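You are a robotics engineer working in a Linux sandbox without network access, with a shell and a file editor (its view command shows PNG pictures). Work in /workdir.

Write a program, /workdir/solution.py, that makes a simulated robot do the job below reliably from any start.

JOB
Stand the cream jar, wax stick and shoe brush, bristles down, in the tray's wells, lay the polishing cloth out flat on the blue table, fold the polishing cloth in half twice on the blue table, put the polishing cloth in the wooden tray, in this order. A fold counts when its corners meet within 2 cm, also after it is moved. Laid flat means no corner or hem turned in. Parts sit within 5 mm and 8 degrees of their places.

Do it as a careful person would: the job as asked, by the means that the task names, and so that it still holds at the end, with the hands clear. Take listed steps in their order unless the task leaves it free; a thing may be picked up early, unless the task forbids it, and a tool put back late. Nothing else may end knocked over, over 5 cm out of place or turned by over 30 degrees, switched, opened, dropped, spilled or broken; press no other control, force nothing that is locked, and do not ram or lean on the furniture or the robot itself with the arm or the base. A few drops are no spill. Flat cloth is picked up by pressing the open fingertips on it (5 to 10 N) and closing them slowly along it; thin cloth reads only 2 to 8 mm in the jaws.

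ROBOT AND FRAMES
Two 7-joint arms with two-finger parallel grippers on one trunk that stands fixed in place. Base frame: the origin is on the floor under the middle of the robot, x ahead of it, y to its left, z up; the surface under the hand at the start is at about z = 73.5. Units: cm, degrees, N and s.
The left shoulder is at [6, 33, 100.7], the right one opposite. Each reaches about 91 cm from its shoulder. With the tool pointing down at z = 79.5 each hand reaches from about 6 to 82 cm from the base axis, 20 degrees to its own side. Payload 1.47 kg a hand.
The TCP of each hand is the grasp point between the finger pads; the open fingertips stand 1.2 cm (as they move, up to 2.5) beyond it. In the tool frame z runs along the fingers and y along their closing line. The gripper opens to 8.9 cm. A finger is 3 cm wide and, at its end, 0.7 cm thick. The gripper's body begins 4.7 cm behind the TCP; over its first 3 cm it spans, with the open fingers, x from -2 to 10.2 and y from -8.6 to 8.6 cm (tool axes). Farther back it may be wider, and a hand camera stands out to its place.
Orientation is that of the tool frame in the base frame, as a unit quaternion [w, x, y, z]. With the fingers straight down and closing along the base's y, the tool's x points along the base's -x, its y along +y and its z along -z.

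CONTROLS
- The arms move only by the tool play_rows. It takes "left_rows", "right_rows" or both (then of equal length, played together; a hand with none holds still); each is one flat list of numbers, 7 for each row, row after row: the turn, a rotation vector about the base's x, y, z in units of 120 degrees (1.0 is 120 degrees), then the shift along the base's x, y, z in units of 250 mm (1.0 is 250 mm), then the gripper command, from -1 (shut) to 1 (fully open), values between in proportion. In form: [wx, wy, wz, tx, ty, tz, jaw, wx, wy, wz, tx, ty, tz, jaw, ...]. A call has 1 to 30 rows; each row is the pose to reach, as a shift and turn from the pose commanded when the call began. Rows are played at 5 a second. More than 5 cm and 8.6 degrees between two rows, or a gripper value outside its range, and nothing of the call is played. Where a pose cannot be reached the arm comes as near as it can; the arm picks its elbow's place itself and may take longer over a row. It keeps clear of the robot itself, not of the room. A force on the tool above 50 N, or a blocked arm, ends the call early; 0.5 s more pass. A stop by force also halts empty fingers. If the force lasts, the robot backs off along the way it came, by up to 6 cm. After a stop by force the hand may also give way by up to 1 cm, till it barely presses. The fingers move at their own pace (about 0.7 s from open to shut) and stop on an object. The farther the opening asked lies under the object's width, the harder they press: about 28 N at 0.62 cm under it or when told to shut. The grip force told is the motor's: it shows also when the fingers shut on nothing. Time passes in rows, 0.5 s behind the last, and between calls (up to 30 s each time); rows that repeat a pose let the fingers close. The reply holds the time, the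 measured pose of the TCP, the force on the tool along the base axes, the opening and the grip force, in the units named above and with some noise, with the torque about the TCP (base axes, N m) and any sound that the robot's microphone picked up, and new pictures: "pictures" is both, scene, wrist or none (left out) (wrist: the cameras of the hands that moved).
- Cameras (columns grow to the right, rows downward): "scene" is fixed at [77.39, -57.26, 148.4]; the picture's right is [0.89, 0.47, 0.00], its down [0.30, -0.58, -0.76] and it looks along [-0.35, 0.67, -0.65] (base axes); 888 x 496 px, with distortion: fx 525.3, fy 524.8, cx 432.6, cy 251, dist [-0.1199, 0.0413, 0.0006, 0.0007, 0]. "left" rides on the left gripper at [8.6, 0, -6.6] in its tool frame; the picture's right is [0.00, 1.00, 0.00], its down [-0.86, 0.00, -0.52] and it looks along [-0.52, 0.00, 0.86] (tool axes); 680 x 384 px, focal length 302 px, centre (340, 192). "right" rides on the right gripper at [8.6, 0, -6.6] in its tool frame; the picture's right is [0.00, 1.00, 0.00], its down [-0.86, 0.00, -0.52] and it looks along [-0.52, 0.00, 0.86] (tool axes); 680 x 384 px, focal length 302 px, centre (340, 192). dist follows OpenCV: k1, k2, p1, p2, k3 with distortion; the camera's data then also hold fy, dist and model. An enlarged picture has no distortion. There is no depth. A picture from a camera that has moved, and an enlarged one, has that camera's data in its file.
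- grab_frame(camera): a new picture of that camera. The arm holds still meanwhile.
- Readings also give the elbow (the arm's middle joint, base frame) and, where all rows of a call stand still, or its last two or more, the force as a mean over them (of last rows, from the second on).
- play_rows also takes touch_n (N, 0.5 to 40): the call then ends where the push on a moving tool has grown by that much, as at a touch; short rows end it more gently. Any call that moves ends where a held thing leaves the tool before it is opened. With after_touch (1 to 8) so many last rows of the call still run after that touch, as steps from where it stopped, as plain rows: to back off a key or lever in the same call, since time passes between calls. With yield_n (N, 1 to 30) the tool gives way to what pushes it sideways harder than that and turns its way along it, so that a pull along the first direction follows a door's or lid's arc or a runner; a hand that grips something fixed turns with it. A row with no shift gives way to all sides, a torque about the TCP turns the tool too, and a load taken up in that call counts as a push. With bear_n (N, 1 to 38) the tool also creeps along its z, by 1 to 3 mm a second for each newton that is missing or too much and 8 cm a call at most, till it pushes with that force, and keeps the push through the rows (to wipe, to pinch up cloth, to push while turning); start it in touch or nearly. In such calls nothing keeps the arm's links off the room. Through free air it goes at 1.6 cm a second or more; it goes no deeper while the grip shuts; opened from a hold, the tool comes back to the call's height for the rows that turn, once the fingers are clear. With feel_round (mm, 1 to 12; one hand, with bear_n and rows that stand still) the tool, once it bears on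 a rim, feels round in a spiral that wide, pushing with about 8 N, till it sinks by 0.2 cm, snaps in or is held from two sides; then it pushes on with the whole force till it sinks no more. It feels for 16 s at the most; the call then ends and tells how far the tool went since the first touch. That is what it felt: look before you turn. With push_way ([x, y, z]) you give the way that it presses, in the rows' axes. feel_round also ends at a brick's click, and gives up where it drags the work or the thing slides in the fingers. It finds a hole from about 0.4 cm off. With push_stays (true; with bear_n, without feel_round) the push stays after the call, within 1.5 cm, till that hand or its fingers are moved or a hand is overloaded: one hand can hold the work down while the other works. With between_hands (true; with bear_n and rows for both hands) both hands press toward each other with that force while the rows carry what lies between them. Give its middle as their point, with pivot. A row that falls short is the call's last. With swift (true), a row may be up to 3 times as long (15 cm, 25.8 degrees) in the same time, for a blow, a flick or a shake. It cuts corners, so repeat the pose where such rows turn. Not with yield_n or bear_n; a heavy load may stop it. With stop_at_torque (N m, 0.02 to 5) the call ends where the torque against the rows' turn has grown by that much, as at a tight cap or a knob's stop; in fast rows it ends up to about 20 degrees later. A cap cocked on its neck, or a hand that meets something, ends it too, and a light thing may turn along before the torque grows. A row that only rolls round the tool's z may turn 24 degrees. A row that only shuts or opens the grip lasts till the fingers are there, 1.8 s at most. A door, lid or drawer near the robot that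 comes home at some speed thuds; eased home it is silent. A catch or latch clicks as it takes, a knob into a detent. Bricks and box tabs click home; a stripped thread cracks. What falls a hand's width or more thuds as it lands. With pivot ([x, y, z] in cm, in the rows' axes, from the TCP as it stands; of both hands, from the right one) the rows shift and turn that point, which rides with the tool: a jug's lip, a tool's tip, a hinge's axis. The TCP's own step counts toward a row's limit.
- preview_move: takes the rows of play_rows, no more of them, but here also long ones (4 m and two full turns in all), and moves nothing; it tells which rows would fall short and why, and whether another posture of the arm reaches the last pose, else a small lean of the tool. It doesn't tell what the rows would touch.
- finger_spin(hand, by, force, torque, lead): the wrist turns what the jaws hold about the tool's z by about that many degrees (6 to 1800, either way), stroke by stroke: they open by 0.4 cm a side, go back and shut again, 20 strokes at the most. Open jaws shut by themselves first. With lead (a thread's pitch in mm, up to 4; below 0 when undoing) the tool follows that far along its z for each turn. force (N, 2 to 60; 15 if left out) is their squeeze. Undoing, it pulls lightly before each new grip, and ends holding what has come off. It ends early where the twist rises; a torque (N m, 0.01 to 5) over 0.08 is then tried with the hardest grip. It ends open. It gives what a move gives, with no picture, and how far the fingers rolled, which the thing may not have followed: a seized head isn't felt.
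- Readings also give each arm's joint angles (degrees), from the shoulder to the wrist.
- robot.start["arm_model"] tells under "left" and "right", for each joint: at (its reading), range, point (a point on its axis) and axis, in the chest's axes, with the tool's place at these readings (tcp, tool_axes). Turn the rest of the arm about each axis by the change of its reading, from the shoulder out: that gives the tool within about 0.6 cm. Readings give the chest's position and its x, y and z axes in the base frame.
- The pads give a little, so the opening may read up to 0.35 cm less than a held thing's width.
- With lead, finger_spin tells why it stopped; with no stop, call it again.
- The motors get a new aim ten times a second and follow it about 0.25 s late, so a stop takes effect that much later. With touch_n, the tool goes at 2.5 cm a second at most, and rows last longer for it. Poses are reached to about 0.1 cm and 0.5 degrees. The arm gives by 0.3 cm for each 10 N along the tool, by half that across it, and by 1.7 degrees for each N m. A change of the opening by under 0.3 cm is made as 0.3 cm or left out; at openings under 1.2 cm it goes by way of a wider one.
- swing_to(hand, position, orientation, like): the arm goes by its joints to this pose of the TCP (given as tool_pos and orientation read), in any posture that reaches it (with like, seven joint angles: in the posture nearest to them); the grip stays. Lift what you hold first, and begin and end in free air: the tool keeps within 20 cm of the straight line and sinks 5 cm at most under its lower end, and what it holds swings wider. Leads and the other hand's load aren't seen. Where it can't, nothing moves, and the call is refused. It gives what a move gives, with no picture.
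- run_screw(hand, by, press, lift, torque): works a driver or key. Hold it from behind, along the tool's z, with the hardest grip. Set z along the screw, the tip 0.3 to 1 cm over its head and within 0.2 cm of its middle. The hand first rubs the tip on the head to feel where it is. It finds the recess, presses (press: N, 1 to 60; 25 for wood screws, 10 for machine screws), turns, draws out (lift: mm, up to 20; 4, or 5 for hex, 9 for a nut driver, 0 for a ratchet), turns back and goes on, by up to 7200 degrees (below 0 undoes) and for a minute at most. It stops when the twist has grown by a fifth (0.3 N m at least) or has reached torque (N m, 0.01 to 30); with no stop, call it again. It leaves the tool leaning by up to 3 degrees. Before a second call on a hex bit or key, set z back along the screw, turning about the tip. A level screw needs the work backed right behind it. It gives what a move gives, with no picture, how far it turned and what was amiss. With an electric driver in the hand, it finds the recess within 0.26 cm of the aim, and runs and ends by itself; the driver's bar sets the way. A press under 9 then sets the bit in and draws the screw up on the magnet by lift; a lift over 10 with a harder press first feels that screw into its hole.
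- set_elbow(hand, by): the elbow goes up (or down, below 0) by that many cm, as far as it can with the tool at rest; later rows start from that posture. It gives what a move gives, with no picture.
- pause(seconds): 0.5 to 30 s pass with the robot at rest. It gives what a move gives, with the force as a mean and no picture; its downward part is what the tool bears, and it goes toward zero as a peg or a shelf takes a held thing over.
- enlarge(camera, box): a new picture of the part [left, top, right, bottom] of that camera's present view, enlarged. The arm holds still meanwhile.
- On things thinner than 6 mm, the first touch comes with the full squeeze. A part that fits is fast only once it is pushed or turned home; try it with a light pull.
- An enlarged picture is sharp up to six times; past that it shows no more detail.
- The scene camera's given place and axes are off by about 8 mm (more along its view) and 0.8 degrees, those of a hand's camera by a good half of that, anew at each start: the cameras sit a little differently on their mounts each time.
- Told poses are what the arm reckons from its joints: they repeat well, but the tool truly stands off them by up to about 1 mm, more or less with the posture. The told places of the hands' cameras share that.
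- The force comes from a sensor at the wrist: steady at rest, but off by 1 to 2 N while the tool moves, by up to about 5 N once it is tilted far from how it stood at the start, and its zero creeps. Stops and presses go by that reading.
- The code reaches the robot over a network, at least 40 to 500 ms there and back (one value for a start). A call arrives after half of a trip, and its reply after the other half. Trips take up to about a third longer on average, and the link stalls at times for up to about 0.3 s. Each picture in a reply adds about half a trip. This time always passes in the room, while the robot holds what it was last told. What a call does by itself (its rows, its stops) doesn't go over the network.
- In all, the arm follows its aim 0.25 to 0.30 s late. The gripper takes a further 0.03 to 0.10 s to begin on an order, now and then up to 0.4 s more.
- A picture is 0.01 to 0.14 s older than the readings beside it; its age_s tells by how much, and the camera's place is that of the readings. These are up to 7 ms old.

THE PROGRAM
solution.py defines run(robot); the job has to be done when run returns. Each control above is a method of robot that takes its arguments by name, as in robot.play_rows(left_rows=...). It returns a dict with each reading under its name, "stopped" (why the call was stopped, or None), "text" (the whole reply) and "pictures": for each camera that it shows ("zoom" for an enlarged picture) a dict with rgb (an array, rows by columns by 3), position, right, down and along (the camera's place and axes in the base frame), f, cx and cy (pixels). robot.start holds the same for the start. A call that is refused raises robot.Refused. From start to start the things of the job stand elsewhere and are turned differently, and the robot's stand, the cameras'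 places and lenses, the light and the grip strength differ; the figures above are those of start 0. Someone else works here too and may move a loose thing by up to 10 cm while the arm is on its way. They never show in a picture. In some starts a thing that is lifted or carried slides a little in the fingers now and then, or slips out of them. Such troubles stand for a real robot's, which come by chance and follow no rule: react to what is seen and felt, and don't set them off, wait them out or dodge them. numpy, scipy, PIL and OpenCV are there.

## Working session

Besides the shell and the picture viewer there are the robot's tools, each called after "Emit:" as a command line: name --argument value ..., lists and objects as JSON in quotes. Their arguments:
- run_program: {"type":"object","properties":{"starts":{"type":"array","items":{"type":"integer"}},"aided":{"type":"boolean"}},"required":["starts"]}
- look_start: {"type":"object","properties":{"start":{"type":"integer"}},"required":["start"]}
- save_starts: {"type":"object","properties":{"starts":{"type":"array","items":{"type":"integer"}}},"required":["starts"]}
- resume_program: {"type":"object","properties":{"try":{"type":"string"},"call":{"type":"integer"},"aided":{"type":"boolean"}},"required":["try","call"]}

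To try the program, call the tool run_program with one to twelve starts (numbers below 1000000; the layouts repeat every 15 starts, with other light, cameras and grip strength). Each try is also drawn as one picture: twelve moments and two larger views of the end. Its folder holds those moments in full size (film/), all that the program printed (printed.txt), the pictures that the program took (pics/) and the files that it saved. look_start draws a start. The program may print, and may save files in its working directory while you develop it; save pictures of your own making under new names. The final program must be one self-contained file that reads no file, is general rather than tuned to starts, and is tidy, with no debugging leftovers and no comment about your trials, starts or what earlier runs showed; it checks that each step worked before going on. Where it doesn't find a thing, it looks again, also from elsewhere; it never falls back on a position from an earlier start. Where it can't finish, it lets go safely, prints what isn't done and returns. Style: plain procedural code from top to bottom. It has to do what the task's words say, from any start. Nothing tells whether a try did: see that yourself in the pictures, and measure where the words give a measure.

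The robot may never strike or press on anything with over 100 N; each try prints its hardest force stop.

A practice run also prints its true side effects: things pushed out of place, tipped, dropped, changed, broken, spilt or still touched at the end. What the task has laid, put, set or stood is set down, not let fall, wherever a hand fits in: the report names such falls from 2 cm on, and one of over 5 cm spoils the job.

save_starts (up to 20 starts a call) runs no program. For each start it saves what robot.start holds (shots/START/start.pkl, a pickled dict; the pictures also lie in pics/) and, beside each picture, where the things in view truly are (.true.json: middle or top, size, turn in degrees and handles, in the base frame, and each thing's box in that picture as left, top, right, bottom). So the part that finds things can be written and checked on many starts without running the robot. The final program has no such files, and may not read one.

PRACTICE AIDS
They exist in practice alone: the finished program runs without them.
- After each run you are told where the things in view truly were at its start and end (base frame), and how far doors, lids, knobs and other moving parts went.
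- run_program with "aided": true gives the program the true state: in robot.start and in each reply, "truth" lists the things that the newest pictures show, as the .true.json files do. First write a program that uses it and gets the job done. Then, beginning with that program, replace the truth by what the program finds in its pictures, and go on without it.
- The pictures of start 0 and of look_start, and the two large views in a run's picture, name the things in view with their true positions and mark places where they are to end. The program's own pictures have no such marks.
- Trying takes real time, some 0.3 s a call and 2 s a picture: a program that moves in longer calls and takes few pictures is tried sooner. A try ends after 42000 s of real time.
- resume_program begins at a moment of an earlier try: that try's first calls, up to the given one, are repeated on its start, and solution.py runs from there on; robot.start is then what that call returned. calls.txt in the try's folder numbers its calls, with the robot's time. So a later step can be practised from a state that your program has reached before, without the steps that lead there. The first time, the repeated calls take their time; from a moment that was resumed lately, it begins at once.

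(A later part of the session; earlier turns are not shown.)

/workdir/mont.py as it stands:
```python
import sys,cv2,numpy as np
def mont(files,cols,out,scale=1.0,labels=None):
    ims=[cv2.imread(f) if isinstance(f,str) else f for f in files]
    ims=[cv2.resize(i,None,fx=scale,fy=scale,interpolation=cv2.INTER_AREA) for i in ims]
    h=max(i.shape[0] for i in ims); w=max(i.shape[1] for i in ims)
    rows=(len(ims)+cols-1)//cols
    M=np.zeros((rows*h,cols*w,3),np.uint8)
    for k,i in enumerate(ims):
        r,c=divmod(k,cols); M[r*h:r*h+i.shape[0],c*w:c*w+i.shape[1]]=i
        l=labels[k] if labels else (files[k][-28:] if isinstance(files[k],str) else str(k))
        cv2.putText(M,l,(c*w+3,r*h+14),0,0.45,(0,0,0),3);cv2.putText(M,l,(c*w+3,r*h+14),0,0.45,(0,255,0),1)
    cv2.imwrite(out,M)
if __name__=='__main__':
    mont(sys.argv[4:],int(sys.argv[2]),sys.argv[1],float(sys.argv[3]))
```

Emit:
run_program --starts '[0]' --aided true

```text
start 0: the program ran to its end; ended at 11 s after 9 calls; force stops 0; side effects: none; picture: runs/002_start0/film.png
truly, at the start (base frame, cm): shoe brush middle [71.0, 24.0, 75.2], turned -90.0 degrees; cream jar middle [75.2, 15.1, 75.5], turned -47.0 degrees; wax stick middle [76.1, 22.1, 76.4], turned -179.0 degrees; polishing cloth middle [77.2, -7.7, 75.4], its own corners [[71.5, 2.2, 73.6], [76.1, -6.4, 73.6], [88.1, -13.0, 70.6], [70.2, -8.4, 73.8]], 25% lying open; blue table top [59.0, 0.5, 73.5], turned 0.0 degrees; wooden tray top [48.5, 20.0, 74.1], turned -90.0 degrees; guide plate middle [29.0, 59.5, 75.3], turned -90.0 degrees; top plate middle [37.2, 59.5, 75.8], turned -90.0 degrees; rib rest middle [29.0, 59.5, 74.1], turned -90.0 degrees; die base middle [46.5, 59.5, 78.6], turned -90.0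 degrees; medium punch middle [33.2, 44.0, 76.5], turned -90.0 degrees; medium punch middle [37.6, 44.0, 76.5], turned -90.0 degrees; large punch middle [42.0, 44.0, 76.5], turned -90.0 degrees; small punch middle [35.4, 40.0, 76.5], turned -90.0 degrees; medium punch middle [46.4, 44.0, 76.5], turned -90.0 degrees; small punch middle [39.8, 40.0, 76.5], turned -90.0 degrees
truly, at the end (base frame, cm): shoe brush middle [71.0, 24.0, 75.2], turned -90.0 degrees; cream jar middle [75.2, 15.1, 75.5], turned -47.0 degrees; wax stick middle [76.1, 22.1, 76.4], turned -179.0 degrees; polishing cloth middle [77.2, -7.7, 75.4], its own corners [[71.5, 2.2, 73.6], [76.1, -6.4, 73.6], [88.1, -13.0, 70.6], [70.2, -8.4, 73.8]], 25% lying open; blue table top [59.0, 0.5, 73.5], turned 0.0 degrees; wooden tray top [48.5, 20.0, 74.1], turned -90.0 degrees; wooden tray middle [52.0, 20.0, 74.8], turned -90.0 degrees; medium punch middle [48.6, 40.0, 76.5], turned -90.0 degrees; small punch middle [44.2, 40.0, 76.5], turned -90.0 degrees; medium punch middle [33.2, 44.0, 76.5], turned -90.0 degrees; medium punch middle [37.6, 44.0, 76.5], turned -90.0 degrees; guide plate middle [29.0, 59.5, 75.3], turned -90.0 degrees; small punch middle [50.8, 44.0, 76.5], turned -90.0 degrees; top plate middle [37.2, 59.5, 75.8], turned -90.0 degrees; small punch middle [35.4, 40.0, 76.5], turned -90.0 degrees; large punch middle [42.0, 44.0, 76.5], turned -90.0 degrees
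, -6.4, 73.6], [88.1, -13.0, 70.6], [70.2, -8.4, 73.8]], 'lies_open': 0.25}, {'name': 'blue table', 'top': [59.0, 0.5, 73.5], 'size': [49.0, 63.0], 'yaw': 0.0}, {'name': 'wooden tray', 'top': [48.5, 20.0, 74.1], 'size': [18.8, 18.8], 'yaw': -90.0}, {'name': 'wooden tray', 'centre': [52.0, 20.0, 74.8], 'size': [20.0, 27.0, 2.6], 'yaw': -90.0, 'tilt': 0, 'foot_top_z': [73.5, 76.1]}, {'name': 'medium punch', 'centre': [48.6, 40.0, 76.5], 'size': [1.2, 1.2, 5.3], 'yaw': -90.0, 'tilt': 0, 'foot_top_z': [73.9, 79.2]}, {'name': 'small punch', 'centre': [44.2, 40.0, 76.5], 'size': [1.2, 1.2, 5.3], 'yaw': -90.0, 'tilt': 0, 'foot_top_z': [73.9, 79.2]}, {'name': 'small punch', 'centre': [50.8, 44.0, 76.5], 'size': [1.2, 1.2, 5.3], 'yaw': -90.0, 'tilt': 0, 'foot_top_z': [73.9, 79.2]}, {'name': 'medium punch', 'centre': [33.2, 44.0, 76.5], 'size': [1.2, 1.2, 5.3], 'yaw': -90.0, 'tilt': 0, 'foot_top_z': [73.9, 79.2]}, {'name': 'small punch', 'centre': [39.8, 40.0, 76.5], 'size': [1.2, 1.2, 5.3], 'yaw': -90.0, 'tilt': 0, 'foot_top_z': [73.9, 79.2]}, {'name': 'medium punch', 'centre': [37.6, 44.0, 76.5], 'size': [1.2, 1.2, 5.3], 'yaw': -90.0, 'tilt': 0, 'foot_top_z': [73.9, 79.2]}, {'name': 'medium punch', 'centre': [46.4, 44.0, 76.5], 'size': [1.2, 1.2, 5.3], 'yaw': -90.0, 'tilt': 0, 'foot_top_z': [73.9, 79.2]}, {'name': 'guide plate', 'centre': [29.0, 59.5, 75.3], 'size': [17.2, 5.2, 1.2], 'yaw': -90.0, 'tilt': 0, 'foot_top_z': [74.7, 75.9]}, {'name': 'top plate', 'centre': [37.2, 59.5, 75.8], 'size': [17.2, 5.2, 2.2], 'yaw': -90.0, 'tilt': 0, 'foot_top_z': [74.7, 76.9]}], 'pictures': {}}
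t: 10.9
left_tool_pos: [33.0, 54.97, 107.98]
left_orientation: [0.001, 0.0, 1.0, 0.0]
left_ft_force: [0.1, 0.0, 0.0]
left_torque: [-0.01, 0.03, 0.0]
left_grip_width: 8.89
left_grip_force: 0.1
left_joint angles: [-18.0, -26.7, -16.3, 122.7, -7.3, 83.0, 148.2]
left_elbow: [-2.69, 31.69, 129.1]
right_tool_pos: [57.9, 14.8, 92.18]
right_orientation: [0.003, -0.001, 1.0, 0.001]
right_ft_force: [0.0, 0.1, 0.1]
right_torque: [-0.02, 0.0, 0.0]
right_grip_width: 0.0
right_grip_force: 22.6
right_joint angles: [45.3, 68.0, -16.4, 18.7, 15.0, 93.5, -140.0]
right_elbow: [27.51, -13.4, 106.98]
right hand out of reach, approached as far as the arm can: row 2 (row 2: the arm is stretched; short by 0.9 cm and 0.0 degrees)
right joints allow a turn about the tool's z of: [320.0, -40.0]
chest position: [0.01, -0.0, 100.71]
chest axes: [[1.0, 0.0, 0.0], [0.0, 1.0, 0.0], [0.0, 0.0, 1.0]] 8.945434093475342
```

```bash
cd /workdir; ls -R runs/002_start0; cut -c1-700 runs/002_start0/printed.txt | grep -v -E "^left_|torque|elbow|chest"; cat runs/002_start0/calls.txt | cut -c1-200
```

```text
runs/002_start0:
calls.txt
film
film.png
pics
printed.txt
solution.py

runs/002_start0/film:
00_0s.png
01_0s.png
02_4s.png
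03_4s.png
04_4s.png
05_4s.png
06_6s.png
07_6s.png
08_6s.png
09_6s.png
10_11s.png
11_11s.png

runs/002_start0/pics:
000_left.json
000_left.png
000_right.json
000_right.png
000_scene.json
000_scene.png
002_right.json
002_right.png
002_scene.json
002_scene.png
003_right.json
003_right.png
003_scene.json
003_scene.png
004_zoom.json
004_zoom.png
005_right.json
005_right.png
006_zoom.json
006_zoom.png
007_zoom.json
007_zoom.png
009_right.json
009_right.png
['Refused', 'start']
t: 1.6
right_tool_pos: [37.09, -12.76, 108.78]
right_orientation: [0.001, 0.0, 1.0, 0.0]
right_ft_force: [0.0, 0.0, 0.1]
right_grip_width: 8.89
right_grip_force: 0.0
right_joint angles: [60.0, -22.6, -21.4, 117.6, -8.2, 83.6, -139.0]
left joints allow a turn about the tool's z of: [360.0, -30.0]
t: 3.7
right_tool_pos: [52.05, -11.97, 104.98]
right_orientation: [-0.176, 0.0, 0.984, -0.001]
right_ft_force: [-0.4, 0.0, 0.0]
right_grip_width: 8.89
right_grip_force: 0.1
right_joint angles: [43.8, 26.8, -33.3, 70.0, 18.9, 106.9, -166.6]
right joints allow a turn about the tool's z of: [360.0, -10.0]
t: 6.0
right_tool_pos: [55.48, 2.11, 99.02]
right_orientation: [-0.172, 0.001, 0.985, 0.002]
right_ft_force: [-0.1, -0.3, 0.3]
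right_grip_width: 8.89
right_grip_force: 0.0
right_joint angles: [34.0, 60.4, -19.0, 19.9, 27.2, 117.8, -148.9]
right hand out of reach, approached as far as the arm can: row 6 (row 6: the arm is stretched; short by 2.1 cm and 0.0 degrees)
right joints allow a turn about the tool's z of: [330.0, -30.0]
1.37 times; it has an f, cx and cy of its own {'position': array([ 49.53,   2.08, 108.04]), 'right': array([0.002 , 1.    , 0.0018]), 'down': array([ 0.9806, -0.0024,  0.1957]), 'along': array([ 0.1957,  0.0015, -0.9806]), 'f': 413.7, 'cx': 257.7, 'cy': 194.7, 'age_s': 0.1} (384, 680, 3) 5.210103988647461
t: 8.5
right_tool_pos: [57.96, 14.96, 87.94]
right_orientation: [-0.003, -0.001, 1.0, -0.003]
right_ft_force: [0.0, -0.2, -0.2]
right_grip_width: 8.89
right_grip_force: 0.1
right_joint angles: [49.3, 63.0, -20.0, 36.0, 17.8, 83.3, -142.5]
right joints allow a turn about the tool's z of: [320.0, -30.0]
(384, 680, 3) 6.974819183349609
(498, 888, 3) 7.519813299179077
[{'name': 'shoe brush', 'centre': [71.0, 24.0, 75.2], 'size': [8.5, 3.4, 3.5], 'yaw': -90.0, 'tilt': 0, 'foot_top_z': [73.5, 77.0]}, {'name': 'cream jar', 'centre': [75.2, 15.1, 75.5], 'size': [4.4, 4.4, 4.0], 'yaw': -47.0, 'tilt': 0, 'foot_top_z': [73.5, 77.5]}, {'name': 'wax stick', 'centre': [76.1, 22.1, 76.4], 'size': [2.2, 2.2, 5.8], 'yaw': -179.0, 'tilt': 0, 'foot_top_z': [73.5, 79.3]}, {'name': 'polishing cloth', 'centre': [77.2, -7.7, 75.4], 'corners': [[76.0, 2.1, 76.3], [71.5, 2.2, 73.6], [79.7, -19.5, 77.1], [88.1, -13.0, 70.6]], 'top_z': 78.9, 'own_corners': [[71.5, 2.2, 73.6], [76.1, -6.4, 73.6], [88.1, -13.0, 70.6], [70.2, -8.4, 73.8]], 'lies_open': 0.25}, {'name': 'blue table'
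{'stopped': None, 'text': 'right hand would fall short: row 1 (row 1: the arm is stretched; short by 24.2 cm and 0.0 degrees; no clear posture reaches the last pose from here)', 'right hand would fall short': 'row 1 (row 1: the arm is stretched; short by 24.2 cm and 0.0 degrees; no clear posture reaches the last pose from here)', 'truth': [{'name': 'shoe brush', 'centre': [71.0, 24.0, 75.2], 'size': [8.5, 3.4, 3.5], 'yaw': -90.0, 'tilt': 0, 'foot_top_z': [73.5, 77.0]}, {'name': 'cream jar', 'centre': [75.2, 15.1, 75.5], 'size': [4.4, 4.4, 4.0], 'yaw': -47.0, 'tilt': 0, 'foot_top_z': [73.5, 77.5]}, {'name': 'wax stick', 'centre': [76.1, 22.1, 76.4], 'size': [2.2, 2.2, 5.8], 'yaw': -179.0, 'ti
t: 10.9
right_tool_pos: [57.9, 14.8, 92.18]
right_orientation: [0.003, -0.001, 1.0, 0.001]
right_ft_force: [0.0, 0.1, 0.1]
right_grip_width: 0.0
right_grip_force: 22.6
right_joint angles: [45.3, 68.0, -16.4, 18.7, 15.0, 93.5, -140.0]
right hand out of reach, approached as far as the arm can: row 2 (row 2: the arm is stretched; short by 0.9 cm and 0.0 degrees)
right joints allow a turn about the tool's z of: [320.0, -40.0]
1 1.6 s play_rows
2 3.7 s play_rows
3 6.0 s play_rows
4 6.3 s enlarge
5 8.5 s play_rows
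6 8.8 s enlarge
7 9.0 s enlarge
8 9.3 s preview_move
9 10.9 s play_rows
```

View /workdir/runs/002_start0/film.png

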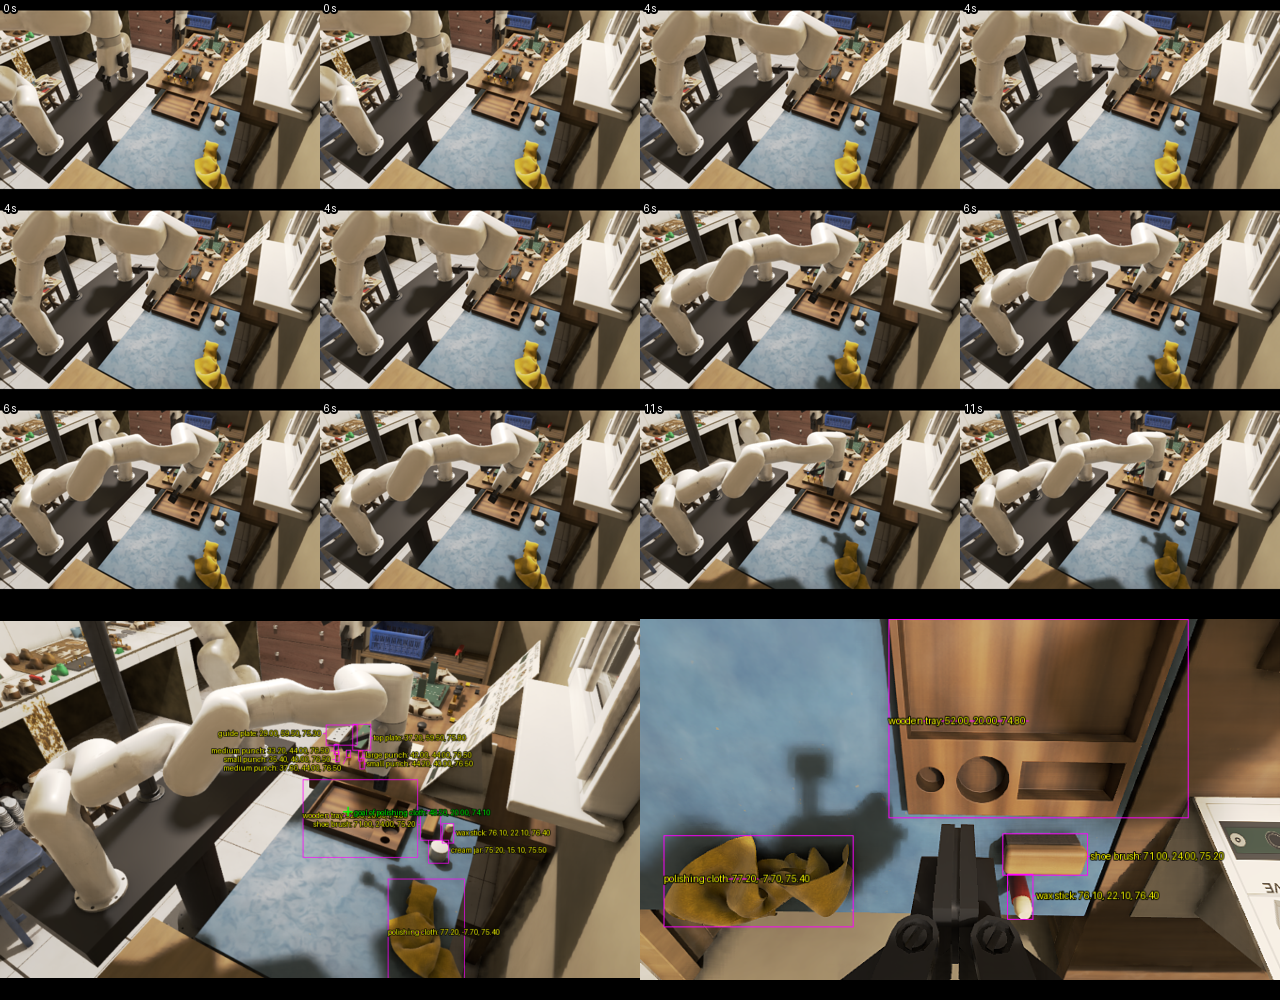

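```bash
cd /workdir; P=runs/002_start0/pics; python3 mont.py tmp/a.png 2 1 $P/002_right.png $P/003_right.png $P/004_zoom.png $P/005_right.png $P/006_zoom.png $P/007_zoom.png; cat $P/00[4567]*.json
```

```text
{"position": [49.53, 2.08, 108.04], "right": [0.002, 1.0, 0.0018], "down": [0.9806, -0.0024, 0.1957], "along": [0.1957, 0.0015, -0.9806], "f": 413.7, "cx": 257.7, "cy": 194.7, "age_s": 0.1}{"position": [49.37, 14.94, 94.48], "right": [-0.0016, 1.0, -0.0072], "down": [0.8585, 0.0051, 0.5128], "along": [0.5128, -0.0053, -0.8585], "f": 301.7, "cx": 340.0, "cy": 192.0, "age_s": 0.105}{"position": [49.37, 14.95, 94.53], "right": [-0.0018, 1.0, -0.006], "down": [0.8581, 0.0046, 0.5134], "along": [0.5134, -0.0042, -0.8581], "f": 301.7, "cx": 340.0, "cy": 192.0, "age_s": 0.131}{"position": [77.39, -57.26, 148.4], "right": [0.8851, 0.4655, 0.0], "down": [0.3036, -0.5773, -0.758], "along": [-0.3528, 0.6708, -0.6523], "f": 2107.8, "cx": -246.5, "cy": 45.8, "age_s": 0.107}
```

View /workdir/tmp/a.png

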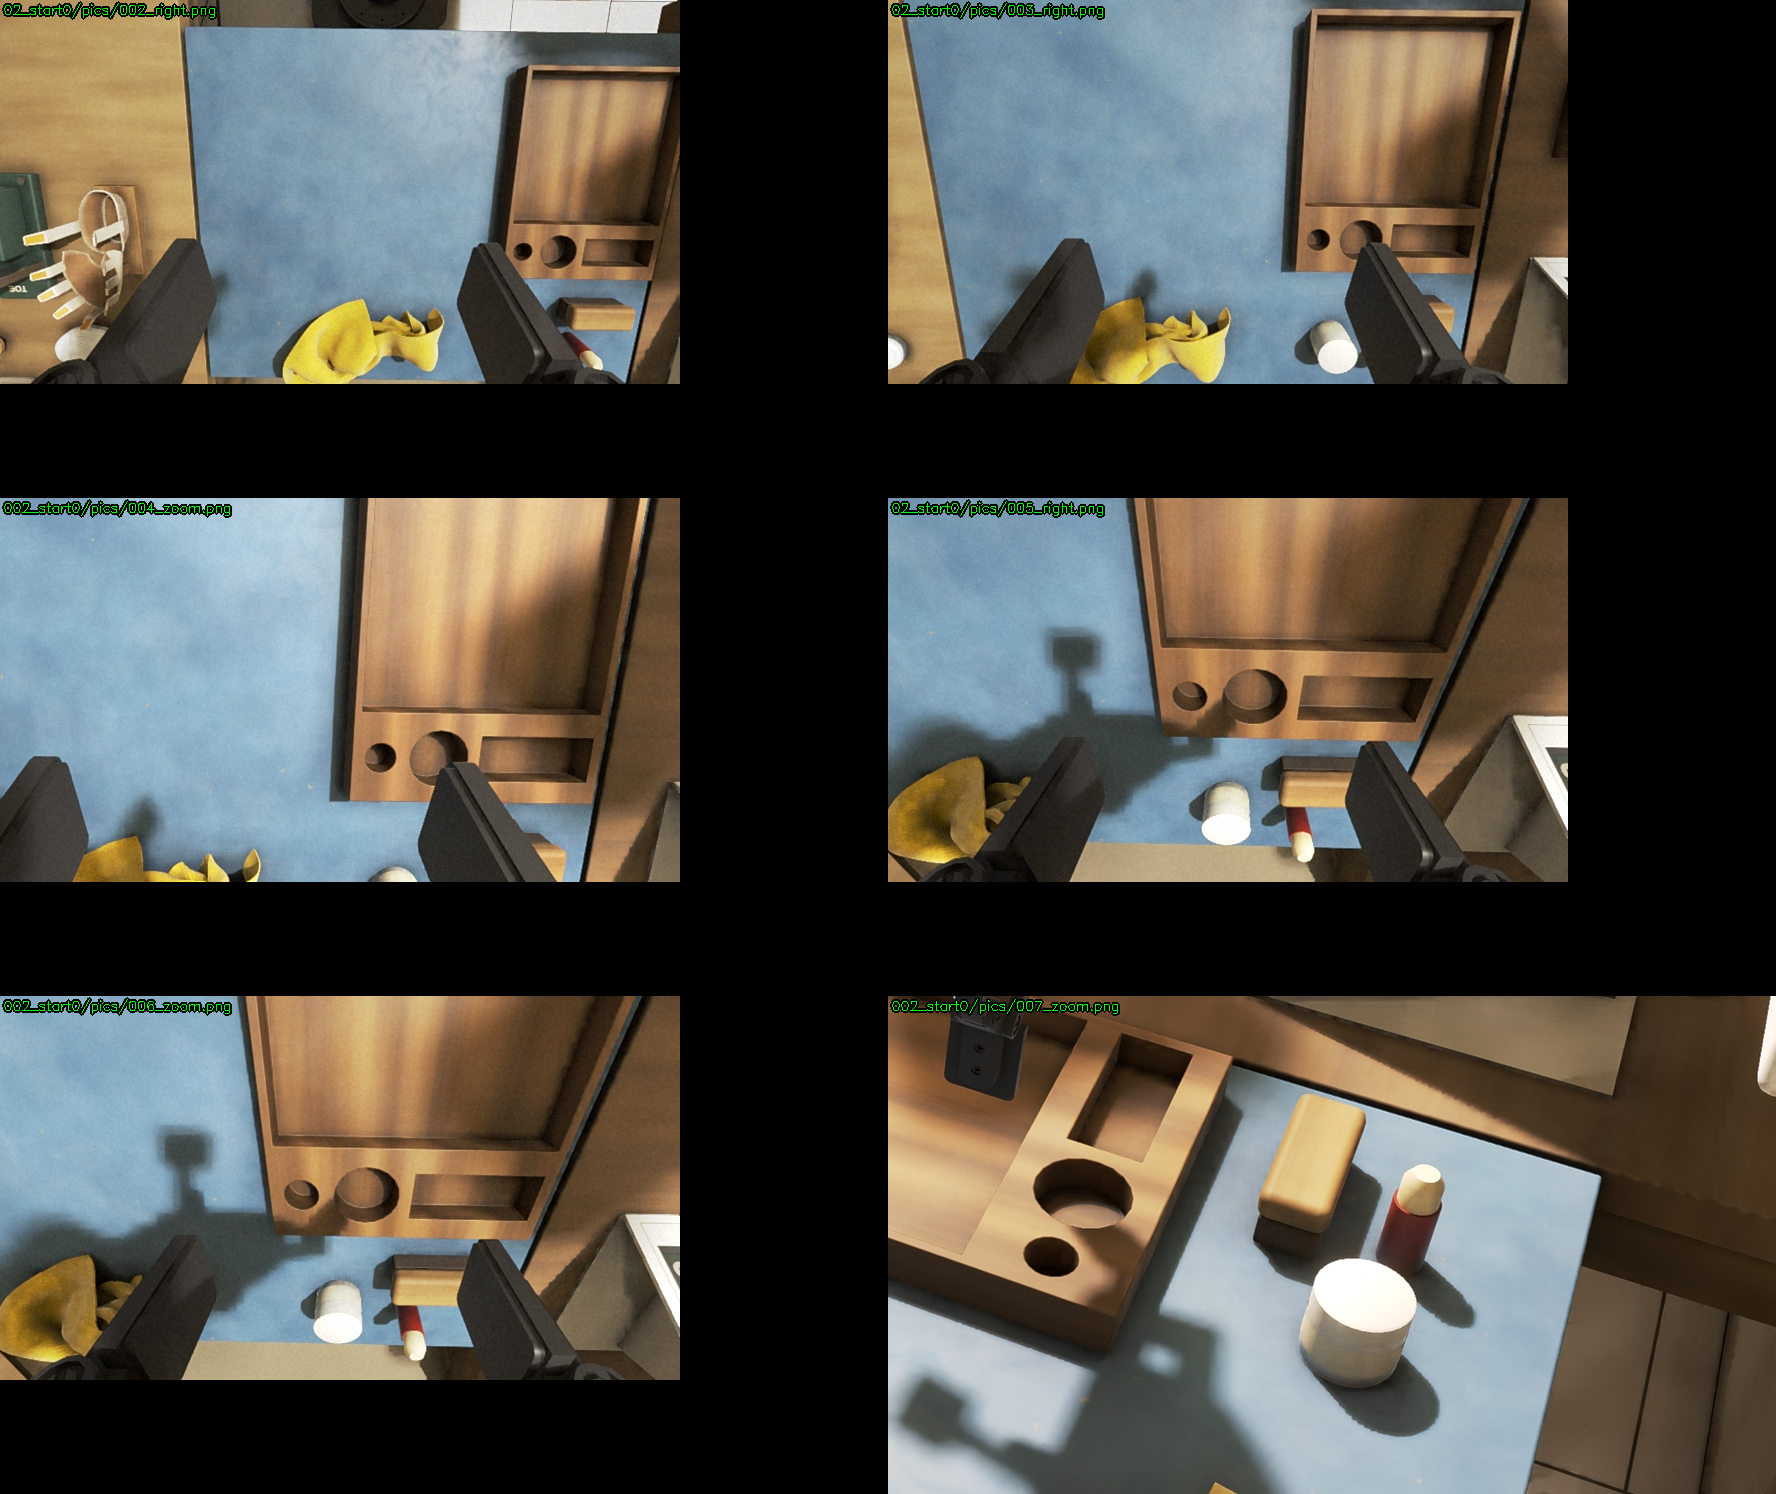

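```bash
cd /workdir; pip list 2>/dev/null | head -40; which gcc g++ cc; cat > xlib.py <<'E'
import numpy as np, time, cv2, pickle
from scipy.spatial.transform import Rotation as Rot
np.set_printoptions(precision=2,suppress=True,linewidth=200)
SH={'left':np.array([6,33,100.7]),'right':np.array([6,-33,100.7])}
G={}
def init(robot):
    G['r']=robot;G['s']=robot.start;G['t0']=time.time()
    G['jaw']={h:(1 if robot.start[h+'_grip_width']>8.5 else (-1 if robot.start[h+'_grip_force']>3 else robot.start[h+'_grip_width']/4.445-1)) for h in SH}
def pos(h): return np.array(G['s'][h+'_tool_pos'],float)
def ori(h):
    q=G['s'][h+'_orientation'];return Rot.from_quat([*q[1:],q[0]])
def mk(psi,tilt=0,az=None):
    if az is None: az=psi
    a=np.radians(az)
    return Rot.from_rotvec(np.radians(tilt)*np.array([np.sin(a),-np.cos(a),0]))*Rot.from_euler('z',psi,degrees=True)*Rot.from_quat([1,0,0,0])
def radial(h,p): return np.degrees(np.arctan2(p[1]-SH[h][1],p[0]-SH[h][0]))
def decomp(h):
    R=ori(h);z=R.apply([0,0,1]);ax=np.cross([0,0,-1],z);n=np.linalg.norm(ax)
    tv=ax/max(n,1e-9)*np.arctan2(n,-z[2])
    x=(Rot.from_rotvec(tv).inv()*R).apply([1,0,0]);psi=np.degrees(np.arctan2(x[1],x[0]))
    j=G['s'][h+'_joint angles'][6]*(1 if h=='left' else -1)
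    est=radial(h,pos(h))+j
    psi+=360*round((est-psi)/360)
    return psi,tv
def jawcmd(w): return float(np.clip(w/4.445-1,-1,1))
def show(tag=''):
    s=G['s']
    print(tag,'t',s['t'],'rt %.0f'%(time.time()-G['t0']),'stop',s['stopped'],*[f"| {h} {pos(h)} F{s[h+'_ft_force']} w{s[h+'_grip_width']} g{s[h+'_grip_force']}" for h in SH])
    for l in s['text'].split('\n'):
        if not l.startswith(('t:','left_','right_','chest')) and 'joints allow' not in l: print('    ',l)
    for t in s.get('truth',[]):
        if t['name']=='polishing cloth': print('    cloth',t['own_corners'],t['lies_open'],t['top_z']);break
def play(rows,pics='none',**kw):
    n=len(next(iter(rows.values())))
    G['s']=G['r'].play_rows(**{h+'_rows':[float(x) for r in v for x in r] for h,v in rows.items()},pictures=pics,**kw)
    for h,v in rows.items(): G['jaw'][h]=v[-1][6]
    return G['s']
def move(tg,step=3.5,pics='none',hold=1,tag='',**kw):
    """tg: hand -> list of (p,psi,tilt,az,jawwidth) waypoints"""
    tg={h:(v if isinstance(v,list) else [v]) for h,v in tg.items()}
    cur={h:(pos(h),*decomp(h)) for h in tg};path={h:[] for h in tg};jaw=dict(G['jaw'])
    for k in range(len(next(iter(tg.values())))):
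        n=1;nx={}
        for h in tg:
            w=list(tg[h][k])+[None]*5
            p0,s0,t0=cur[h]
            p=p0 if w[0] is None else np.array(w[0],float);s=s0 if w[1] is None else w[1]
            az=np.radians(s if w[3] is None else w[3])
            t=t0 if w[2] is None else np.radians(w[2])*np.array([np.sin(az),-np.cos(az),0])
            j=jaw[h] if w[4] is None else jawcmd(w[4])
            nx[h]=(p,s,t,j)
            n=max(n,int(np.ceil(np.linalg.norm(p-p0)/step)),int(np.ceil(np.hypot(s-s0,np.degrees(np.linalg.norm(t-t0)))/7.5)))
        for h in tg:
            p0,s0,t0=cur[h];p,s,t,j=nx[h]
            for i in range(1,n+1):
                u=i/n
                path[h].append((p0+(p-p0)*u,Rot.from_rotvec(t0+(t-t0)*u)*mk(s0+(s-s0)*u),j))
            cur[h]=(p,s,t);jaw[h]=j
    for h in tg: path[h]+=[path[h][-1]]*hold
    N=len(path[h]);base={h:(pos(h),ori(h)) for h in tg}
    for a in range(0,N,30):
        rows={h:[[*((R*base[h][1].inv()).as_rotvec(degrees=True)/120),*((p-base[h][0])/25),j] for p,R,j in path[h][a:a+30]] for h in tg}
        s=play(rows,pics if a+30>=N else 'none',**kw)
        base={h:path[h][min(a+29,N-1)][:2] for h in tg}
        if s['stopped']: break
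    show(tag)
    return s
def go(h,p=None,psi=None,tilt=None,az=None,w=None,**kw): return move({h:(p,psi,tilt,az,w)},**kw)
def grip(hs,w,n=1,pics='none',tag='grip',**kw):
    hs=[hs] if isinstance(hs,str) else hs
    rows={h:[[0]*6+[G['jaw'][h]+(jawcmd(w)-G['jaw'][h])*(i+1)/n] for i in range(n)] for h in hs}
    for h in hs: rows[h]+=[rows[h][-1]]*2
    play(rows,pics,**kw);show(tag)
def snap(c):
    s=G['r'].grab_frame(camera=c);G['last']=s;return s['pictures'][c]
def zoom(c,box): return G['r'].enlarge(camera=c,box=[int(b) for b in box])['pictures']['zoom']
def truth(name):
    for t in G.get('last',G['s']).get('truth',[]):
        if t['name']==name: return t
def proj(pic,P):
    d=np.asarray(P,float)-pic['position'];z=d@pic['along']
    return np.stack([d@pic['right']/z*pic['f']+pic['cx'],d@pic['down']/z*pic['f']+pic['cy']],-1)
def zoomat(c,pic,P,r):
    u=proj(pic,P);k=pic['f']*r/((np.array(P)-pic['position'])@pic['along']);H,W=pic['rgb'].shape[:2]
    return zoom(c,[max(0,u[0]-k*W/H),max(0,u[1]-k),min(W,u[0]+k*W/H),min(H,u[1]+k)])
E
cat > exp.py <<'E'
def run(robot):
    init(robot)
    move({'right':([50,-20,105],20,0),'left':([45,40,108],0,0)})
    go('right',[66,-14,98],0,25,pics='both')
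    p=G['s']['pictures']['right'];zoomat('right',p,[70,-14,75],10)
    go('right',[70,-15,84],15,5,w=6,pics='both')
    go('right',[70,-15,74],step=1,touch_n=4,pics='wrist')
    grip('right',0,n=8,pics='both')
    go('right',[68,-15,90],pics='both')
    go('right',[55,-10,110],15,15,pics='both')
    go('left',[50,22,95],-30,30,-90,pics='both')
    zoomat('scene',G['s']['pictures']['scene'],[55,-10,95],20)
E
cat xlib.py exp.py > solution.py
```

```text
which: no gcc in (/usr/local/sbin:/usr/local/bin:/usr/sbin:/usr/bin:/sbin:/bin)
which: no g++ in (/usr/local/sbin:/usr/local/bin:/usr/sbin:/usr/bin:/sbin:/bin)
which: no cc in (/usr/local/sbin:/usr/local/bin:/usr/sbin:/usr/bin:/sbin:/bin)
```

Emit:
run_program --starts '[13]' --aided true

```text
start 13: the program ran to its end; ended at 32 s after 10 calls; force stops 0; side effects: care cloth is still touched; picture: runs/003_start13/film.png
truly, at the start (base frame, cm): shoe brush middle [72.0, 30.5, 75.2], turned 135.0 degrees; cream jar middle [77.2, 21.7, 75.5], turned 130.0 degrees; wax stick middle [68.0, 3.1, 76.4], turned -13.0 degrees; polishing cloth middle [71.0, -16.1, 75.5], its own corners [[68.2, -5.7, 73.6], [71.0, -16.7, 73.6], [81.0, -24.3, 75.4], [65.9, -11.2, 76.1]], 19% lying open; blue table top [59.0, 0.5, 73.5], turned 0.0 degrees; wooden tray top [48.5, 20.0, 74.1], turned -90.0 degrees; ninth strap end middle [58.6, -38.8, 82.3], turned to 125.0 degrees (shut 0.0, open 125.0); first strap end middle [62.2, -38.3, 82.2], turned to 125.0 degrees (shut 0.0, open 125.0); second strap end middle [64.5, -38.3, 82.2], turned to 125.0 degrees (shut 0.0, open 125.0); third strap end middle [67.0, -38.7, 82.2], turned to 125.0 degrees (shut 0.0, open 125.0); fourth strap end middle [68.9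, -41.2, 82.2], turned to 125.0 degrees (shut 0.0, open 125.0); eighth strap end middle [58.6, -45.2, 82.3], turned to 125.0 degrees (shut 0.0, open 125.0); fifth strap end middle [67.5, -43.8, 82.2], turned to 125.0 degrees (shut 0.0, open 125.0); seventh strap end middle [62.9, -45.6, 82.2], turned to 125.0 degrees (shut 0.0, open 125.0); sixth strap end middle [65.4, -45.2, 82.2], turned to 125.0 degrees (shut 0.0, open 125.0); moulded upper middle [61.2, -42.1, 78.1], turned 0.0 degrees
truly, at the end (base frame, cm): shoe brush middle [72.0, 30.5, 75.2], turned 135.0 degrees; cream jar middle [77.2, 21.7, 75.5], turned 130.0 degrees; wax stick middle [68.0, 3.1, 76.4], turned -13.0 degrees; polishing cloth middle [56.0, -9.7, 102.4], its own corners [[52.6, -4.7, 97.7], [57.6, -7.0, 92.0], [61.1, -11.1, 94.8], [52.8, -8.4, 106.4]], 11% lying open; blue table top [59.0, 0.5, 73.5], turned 0.0 degrees; wooden tray top [48.5, 20.0, 74.1], turned -90.0 degrees; wooden tray middle [52.0, 20.0, 74.8], turned -90.0 degrees; medium punch middle [48.6, 40.0, 76.5], turned -90.0 degrees; small punch middle [44.2, 40.0, 76.5], turned -90.0 degrees; small punch middle [39.8, 40.0, 76.5], turned -90.0 degrees; small punch middle [50.8, 44.0, 76.5], turned -90.0 degrees; medium punch middle [46.4, 44.0, 76.5], turned -90.0 degrees; small punch middle [35.4, 40.0, 76.5], turned -90.0 degrees; large punch middle [42.0, 44.0, 76.5], turned -90.0 degrees; punch rack middle [42.0, 42.0, 74.6], turned -90.0 degrees; medium punch middle [37.6, 44.0, 76.5], turned -90.0 degrees
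truly, parts that move: ninth strap end turns from 0 (shut) to 125 (open) degrees: 125 at the start, 125 to 125 on the way, 125 at the end; first strap end turns from 0 (shut) to 125 (open) degrees: 125 at the start, 125 to 125 on the way, 125 at the end; second strap end turns from 0 (shut) to 125 (open) degrees: 125 at the start, 125 to 125 on the way, 125 at the end; third strap end turns from 0 (shut) to 125 (open) degrees: 125 at the start, 125 to 125 on the way, 125 at the end; fourth strap end turns from 0 (shut) to 125 (open) degrees: 125 at the start, 125 to 125 on the way, 125 at the end; eighth strap end turns from 0 (shut) to 125 (open) degrees: 125 at the start, 125 to 125 on the way, 125 at the end; fifth strap end turns from 0 (shut) to 125 (open) degrees: 125 at the start, 125 to 125 on the way, 125 at the end; seventh strap end turns from 0 (shut) to 125 (open) degrees: 125 at the start, 125 to 125 on the way, 125 at the end
 t 6.0 rt 3 stop None | left [ 45.07  40.   108.01] F[0.1, -0.3, 0.1] w8.88 g0.0 | right [ 50.01 -19.97 105.04] F[-0.3, -0.1, 0.1] w8.88 g0.0
    cloth [[68.2, -5.7, 73.6], [71.0, -16.7, 73.6], [81.0, -24.3, 75.4], [65.9, -11.2, 76.1]] 0.19 80.9
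 t 8.4 rt 6 stop None | left [ 45.03  40.02 108.01] F[-0.1, 0.1, 0.0] w8.88 g0.0 | right [ 65.93 -14.    97.92] F[-0.5, 0.9, 0.6] w8.88 g0.0
    cloth [[68.2, -5.7, 73.6], [71.0, -16.7, 73.6], [81.0, -24.3, 75.4], [65.9, -11.2, 76.1]] 0.19 80.9
 t 11.7 rt 9 stop None | left [ 45.02  40.   107.99] F[-0.1, 0.0, 0.2] w8.88 g0.2 | right [ 70. -15.  84.] F[-0.1, 0.1, 0.4] w6.0 g0.0
    cloth [[68.2, -5.7, 73.6], [71.0, -16.7, 73.6], [81.0, -24.3, 75.4], [65.9, -11.2, 76.1]] 0.19 80.9
 t 16.7 rt 22 stop stopped in row 9 (right hand): the force on the tool changed by as much as was asked; the commanded pose now lies on the row's line, as far along as the tool got | left [ 44.99  40.02 108.03] F[-0.4, 0.1, 0.2] w8.88 g0.1 | right [ 70.1  -14.94  76.57] F[-0.4, 0.3, 2.4] w6.0 g0.2
     stopped in row 9 (right hand): the force on the tool changed by as much as was asked; the commanded pose now lies on the row's line, as far along as the tool got
    cloth [[68.0, -5.8, 73.6], [71.1, -16.7, 73.6], [80.2, -24.1, 73.8], [66.1, -11.4, 74.4]] 0.18 77.7
grip t 21.9 rt 64 stop None | left [ 44.99  40.02 108.03] F[0.0, 0.0, 0.3] w8.88 g0.1 | right [ 70.22 -15.01  77.  ] F[0.6, -0.3, 7.2] w1.0 g24.8
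    cloth [[65.9, -6.5, 73.6], [71.0, -16.1, 73.5], [79.1, -22.9, 73.7], [67.4, -13.2, 74.6]] 0.16 78.0
 t 24.4 rt 83 stop None | left [ 45.01  40.02 108.02] F[-0.1, -0.2, 0.3] w8.88 g0.2 | right [ 67.85 -15.04  89.47] F[-0.1, 0.3, -0.4] w0.84 g20.5
    cloth [[64.1, -9.6, 77.6], [69.8, -13.2, 73.6], [72.7, -16.6, 74.6], [65.1, -13.6, 86.2]] 0.12 90.5
 t 27.6 rt 106 stop None | left [ 45.    40.01 108.02] F[0.0, 0.2, 0.1] w8.88 g0.0 | right [ 54.96  -9.99 110.03] F[-0.2, 0.3, -0.3] w0.84 g20.5
    cloth [[52.9, -4.9, 97.5], [58.1, -7.3, 92.1], [61.4, -11.4, 94.9], [52.7, -8.4, 106.4]] 0.11 110.9
 t 30.6 rt 125 stop None | left [50.02 22.01 95.04] F[-0.1, 0.1, 0.4] w8.88 g0.1 | right [ 54.99 -10.01 110.02] F[-0.2, 0.7, -0.1] w0.84 g20.0
    cloth [[52.7, -4.7, 97.7], [57.6, -7.1, 92.1], [61.1, -11.2, 94.8], [52.8, -8.4, 106.4]] 0.11 110.9
```

```bash
cd /workdir; P=runs/003_start13/pics; ls $P/*.png; python3 mont.py tmp/a.png 3 0.72 $(ls $P/*.png | tail -n +4)
```

```text
runs/003_start13/pics/000_left.png
runs/003_start13/pics/000_right.png
runs/003_start13/pics/000_scene.png
runs/003_start13/pics/003_right.png
runs/003_start13/pics/003_scene.png
runs/003_start13/pics/004_zoom.png
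runs/003_start13/pics/005_right.png
runs/003_start13/pics/005_scene.png
runs/003_start13/pics/006_right.png
runs/003_start13/pics/007_right.png
runs/003_start13/pics/007_scene.png
runs/003_start13/pics/008_right.png
runs/003_start13/pics/008_scene.png
runs/003_start13/pics/009_right.png
runs/003_start13/pics/009_scene.png
runs/003_start13/pics/010_left.png
runs/003_start13/pics/010_scene.png
runs/003_start13/pics/011_zoom.png
```

View /workdir/tmp/a.png

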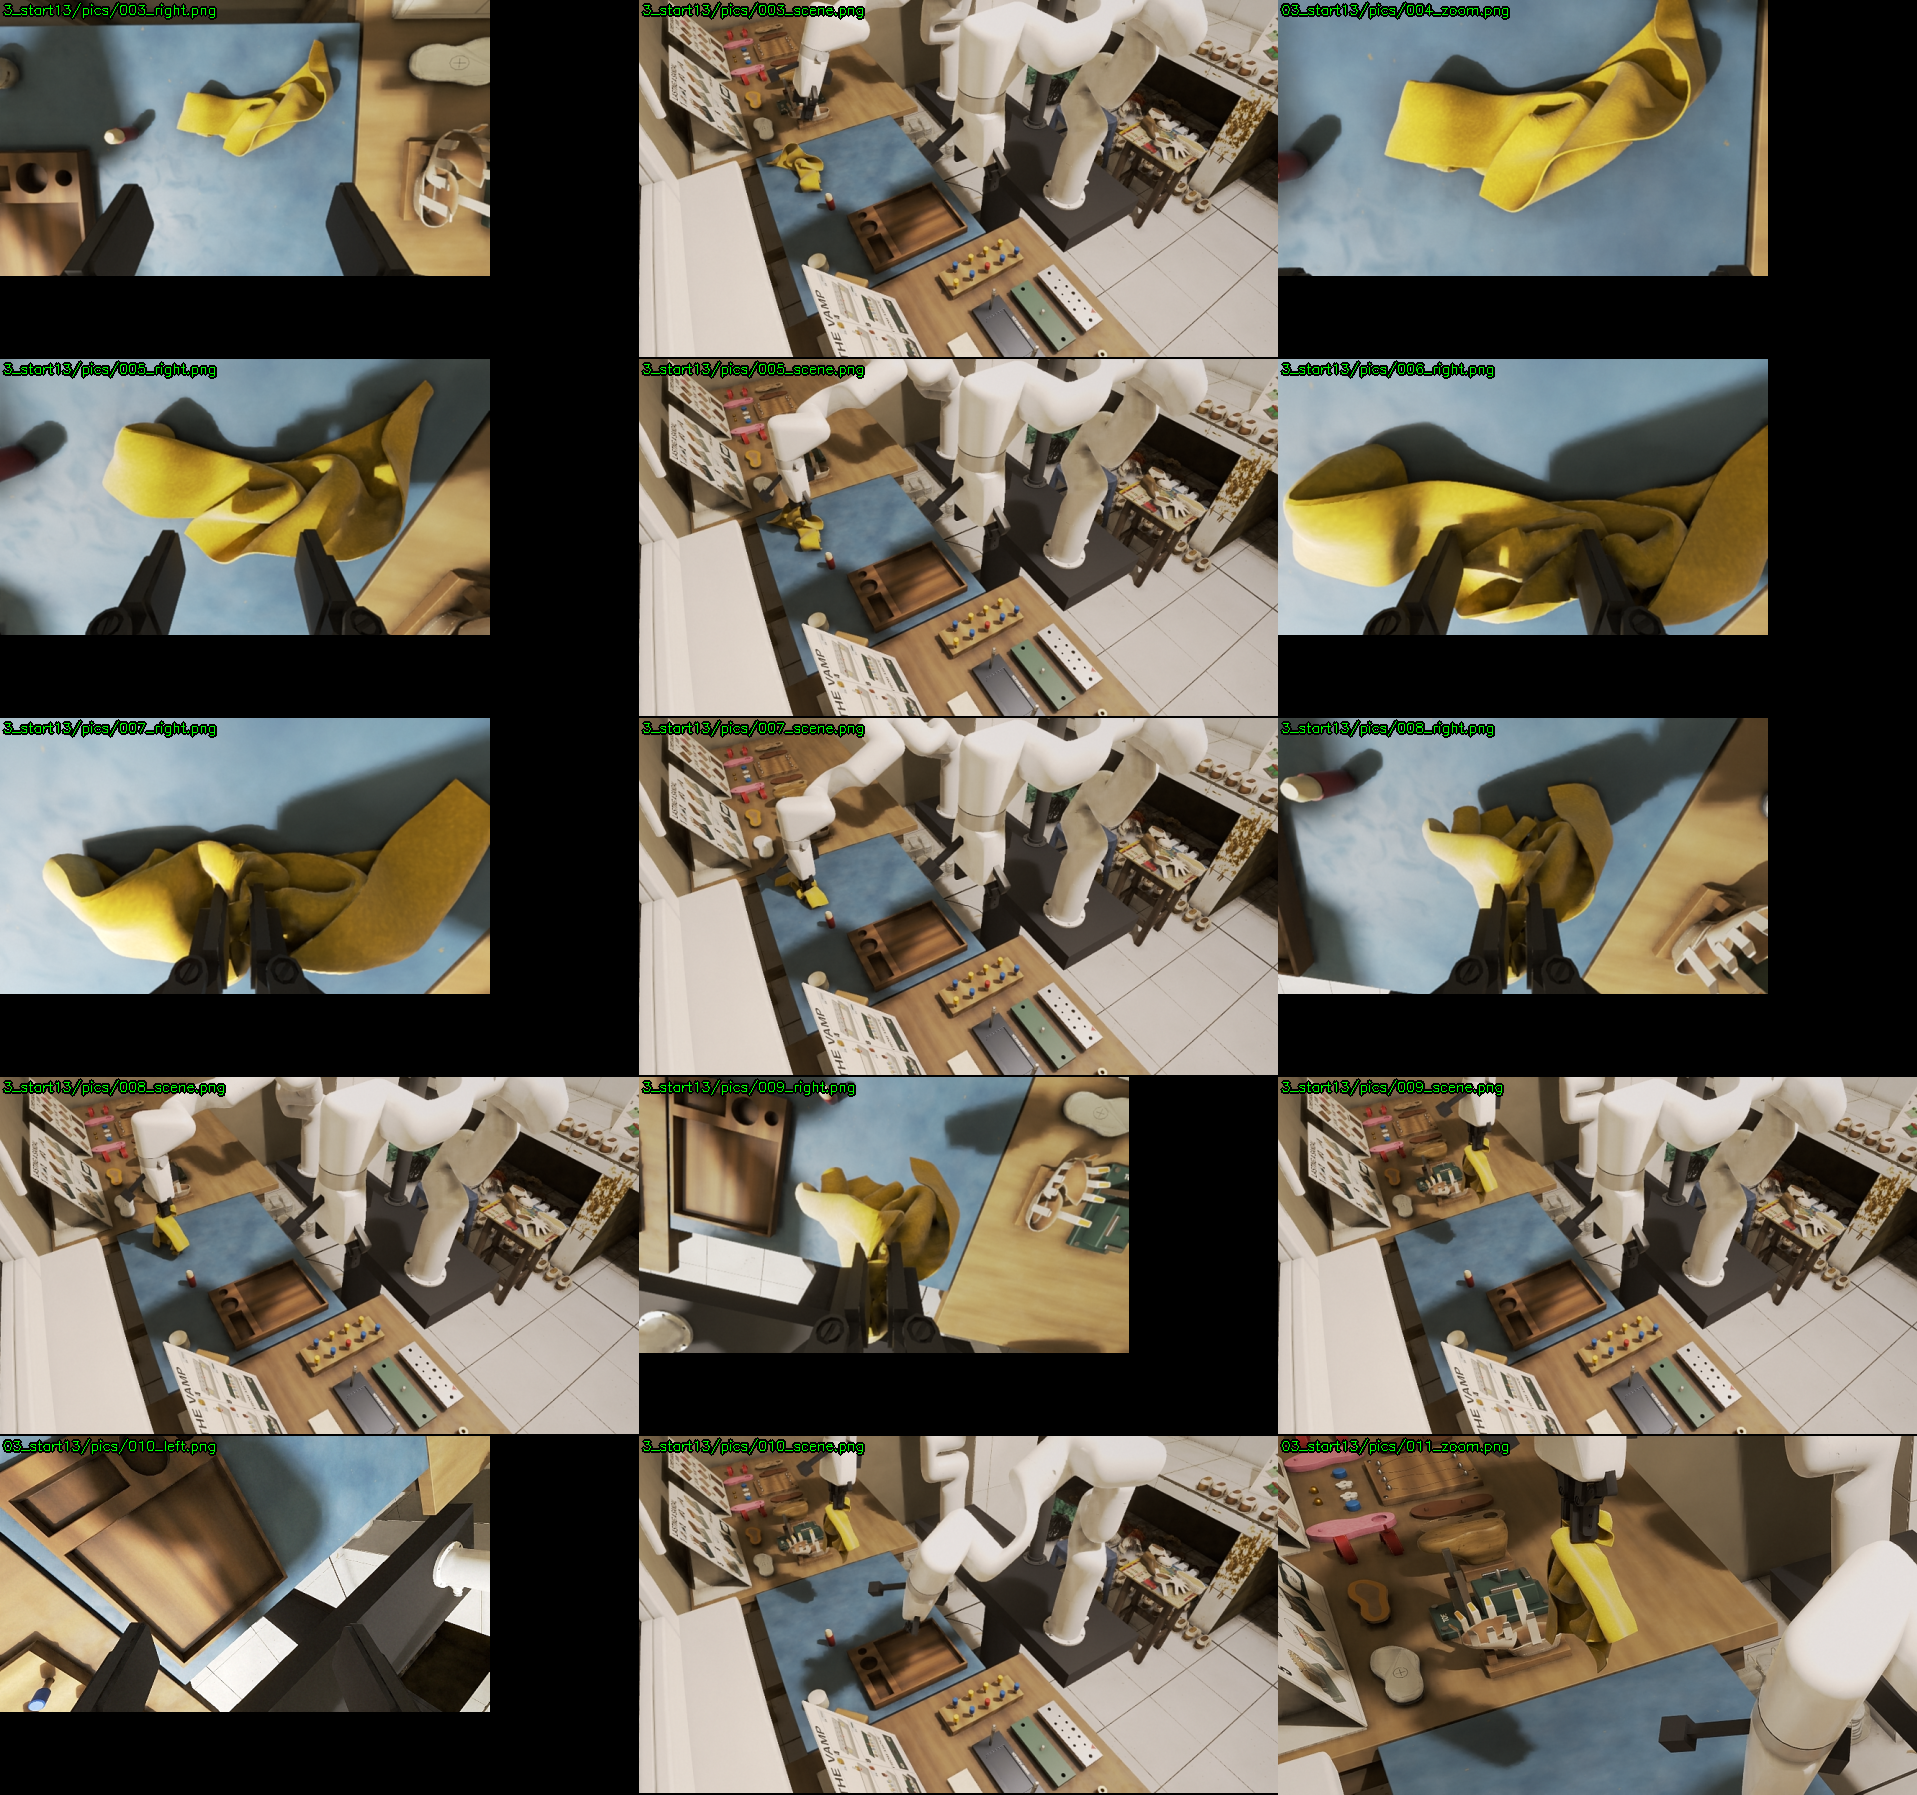

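```bash
cd /workdir; cat > exp.py <<'E'
def run(robot):
    init(robot)
    c=np.array(truth('polishing cloth')['own_corners']);m=np.array(truth('polishing cloth')['centre'])
    move({'right':([50,-20,100],10,0),'left':([45,35,108],0,0)})
    if c[2][0]>80.5:
      for w in [8.89,7,5,3,1.5,0]:
        go('right',[45,-20,77.5],0,0,w=w,hold=3)
        go('right',[45,-20,73.5],step=0.2,touch_n=3,pics='wrist')
        G['s']=robot.pause(seconds=0.6);show('touch')
      go('right',[50,-20,90])
    d=c[2]-m;d[2]=0;d/=np.linalg.norm(d)
    p=c[2]-2.0*d
    a=np.degrees(np.arctan2(d[1],d[0]))
    go('right',[p[0],p[1],84],a,8,radial('right',p),w=5,pics='wrist')
    go('right',[p[0],p[1],74],step=1,touch_n=3,pics='wrist')
    grip('right',0,n=5,pics='wrist',bear_n=6)
    move({'right':[([p[0]-4,p[1],90],a,5,0),([55,-12,122],0,30,0)],'left':[([45,30,105],-45,0),([48,22,100],-75,80,-75)]},step=4.5,pics='both')
    zoomat('scene',G['s']['pictures']['scene'],[55,-10,100],25)
    go('left',[48,22,100],-75,110,-75,pics='wrist')
    move({'left':[([45,30,105],-45,20)]*3,'right':[([68,-12,108],0,20,0),([58,-12,90],0,10,0),([38,-12,77],0,0,0)]},step=4,pics='both')
    go('right',w=5,hold=2)
    go('right',[40,-12,90])
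    go('right',[58,-12,105],0,31,pics='both')
E
cat xlib.py exp.py > solution.py
```

```text
(no output)
```

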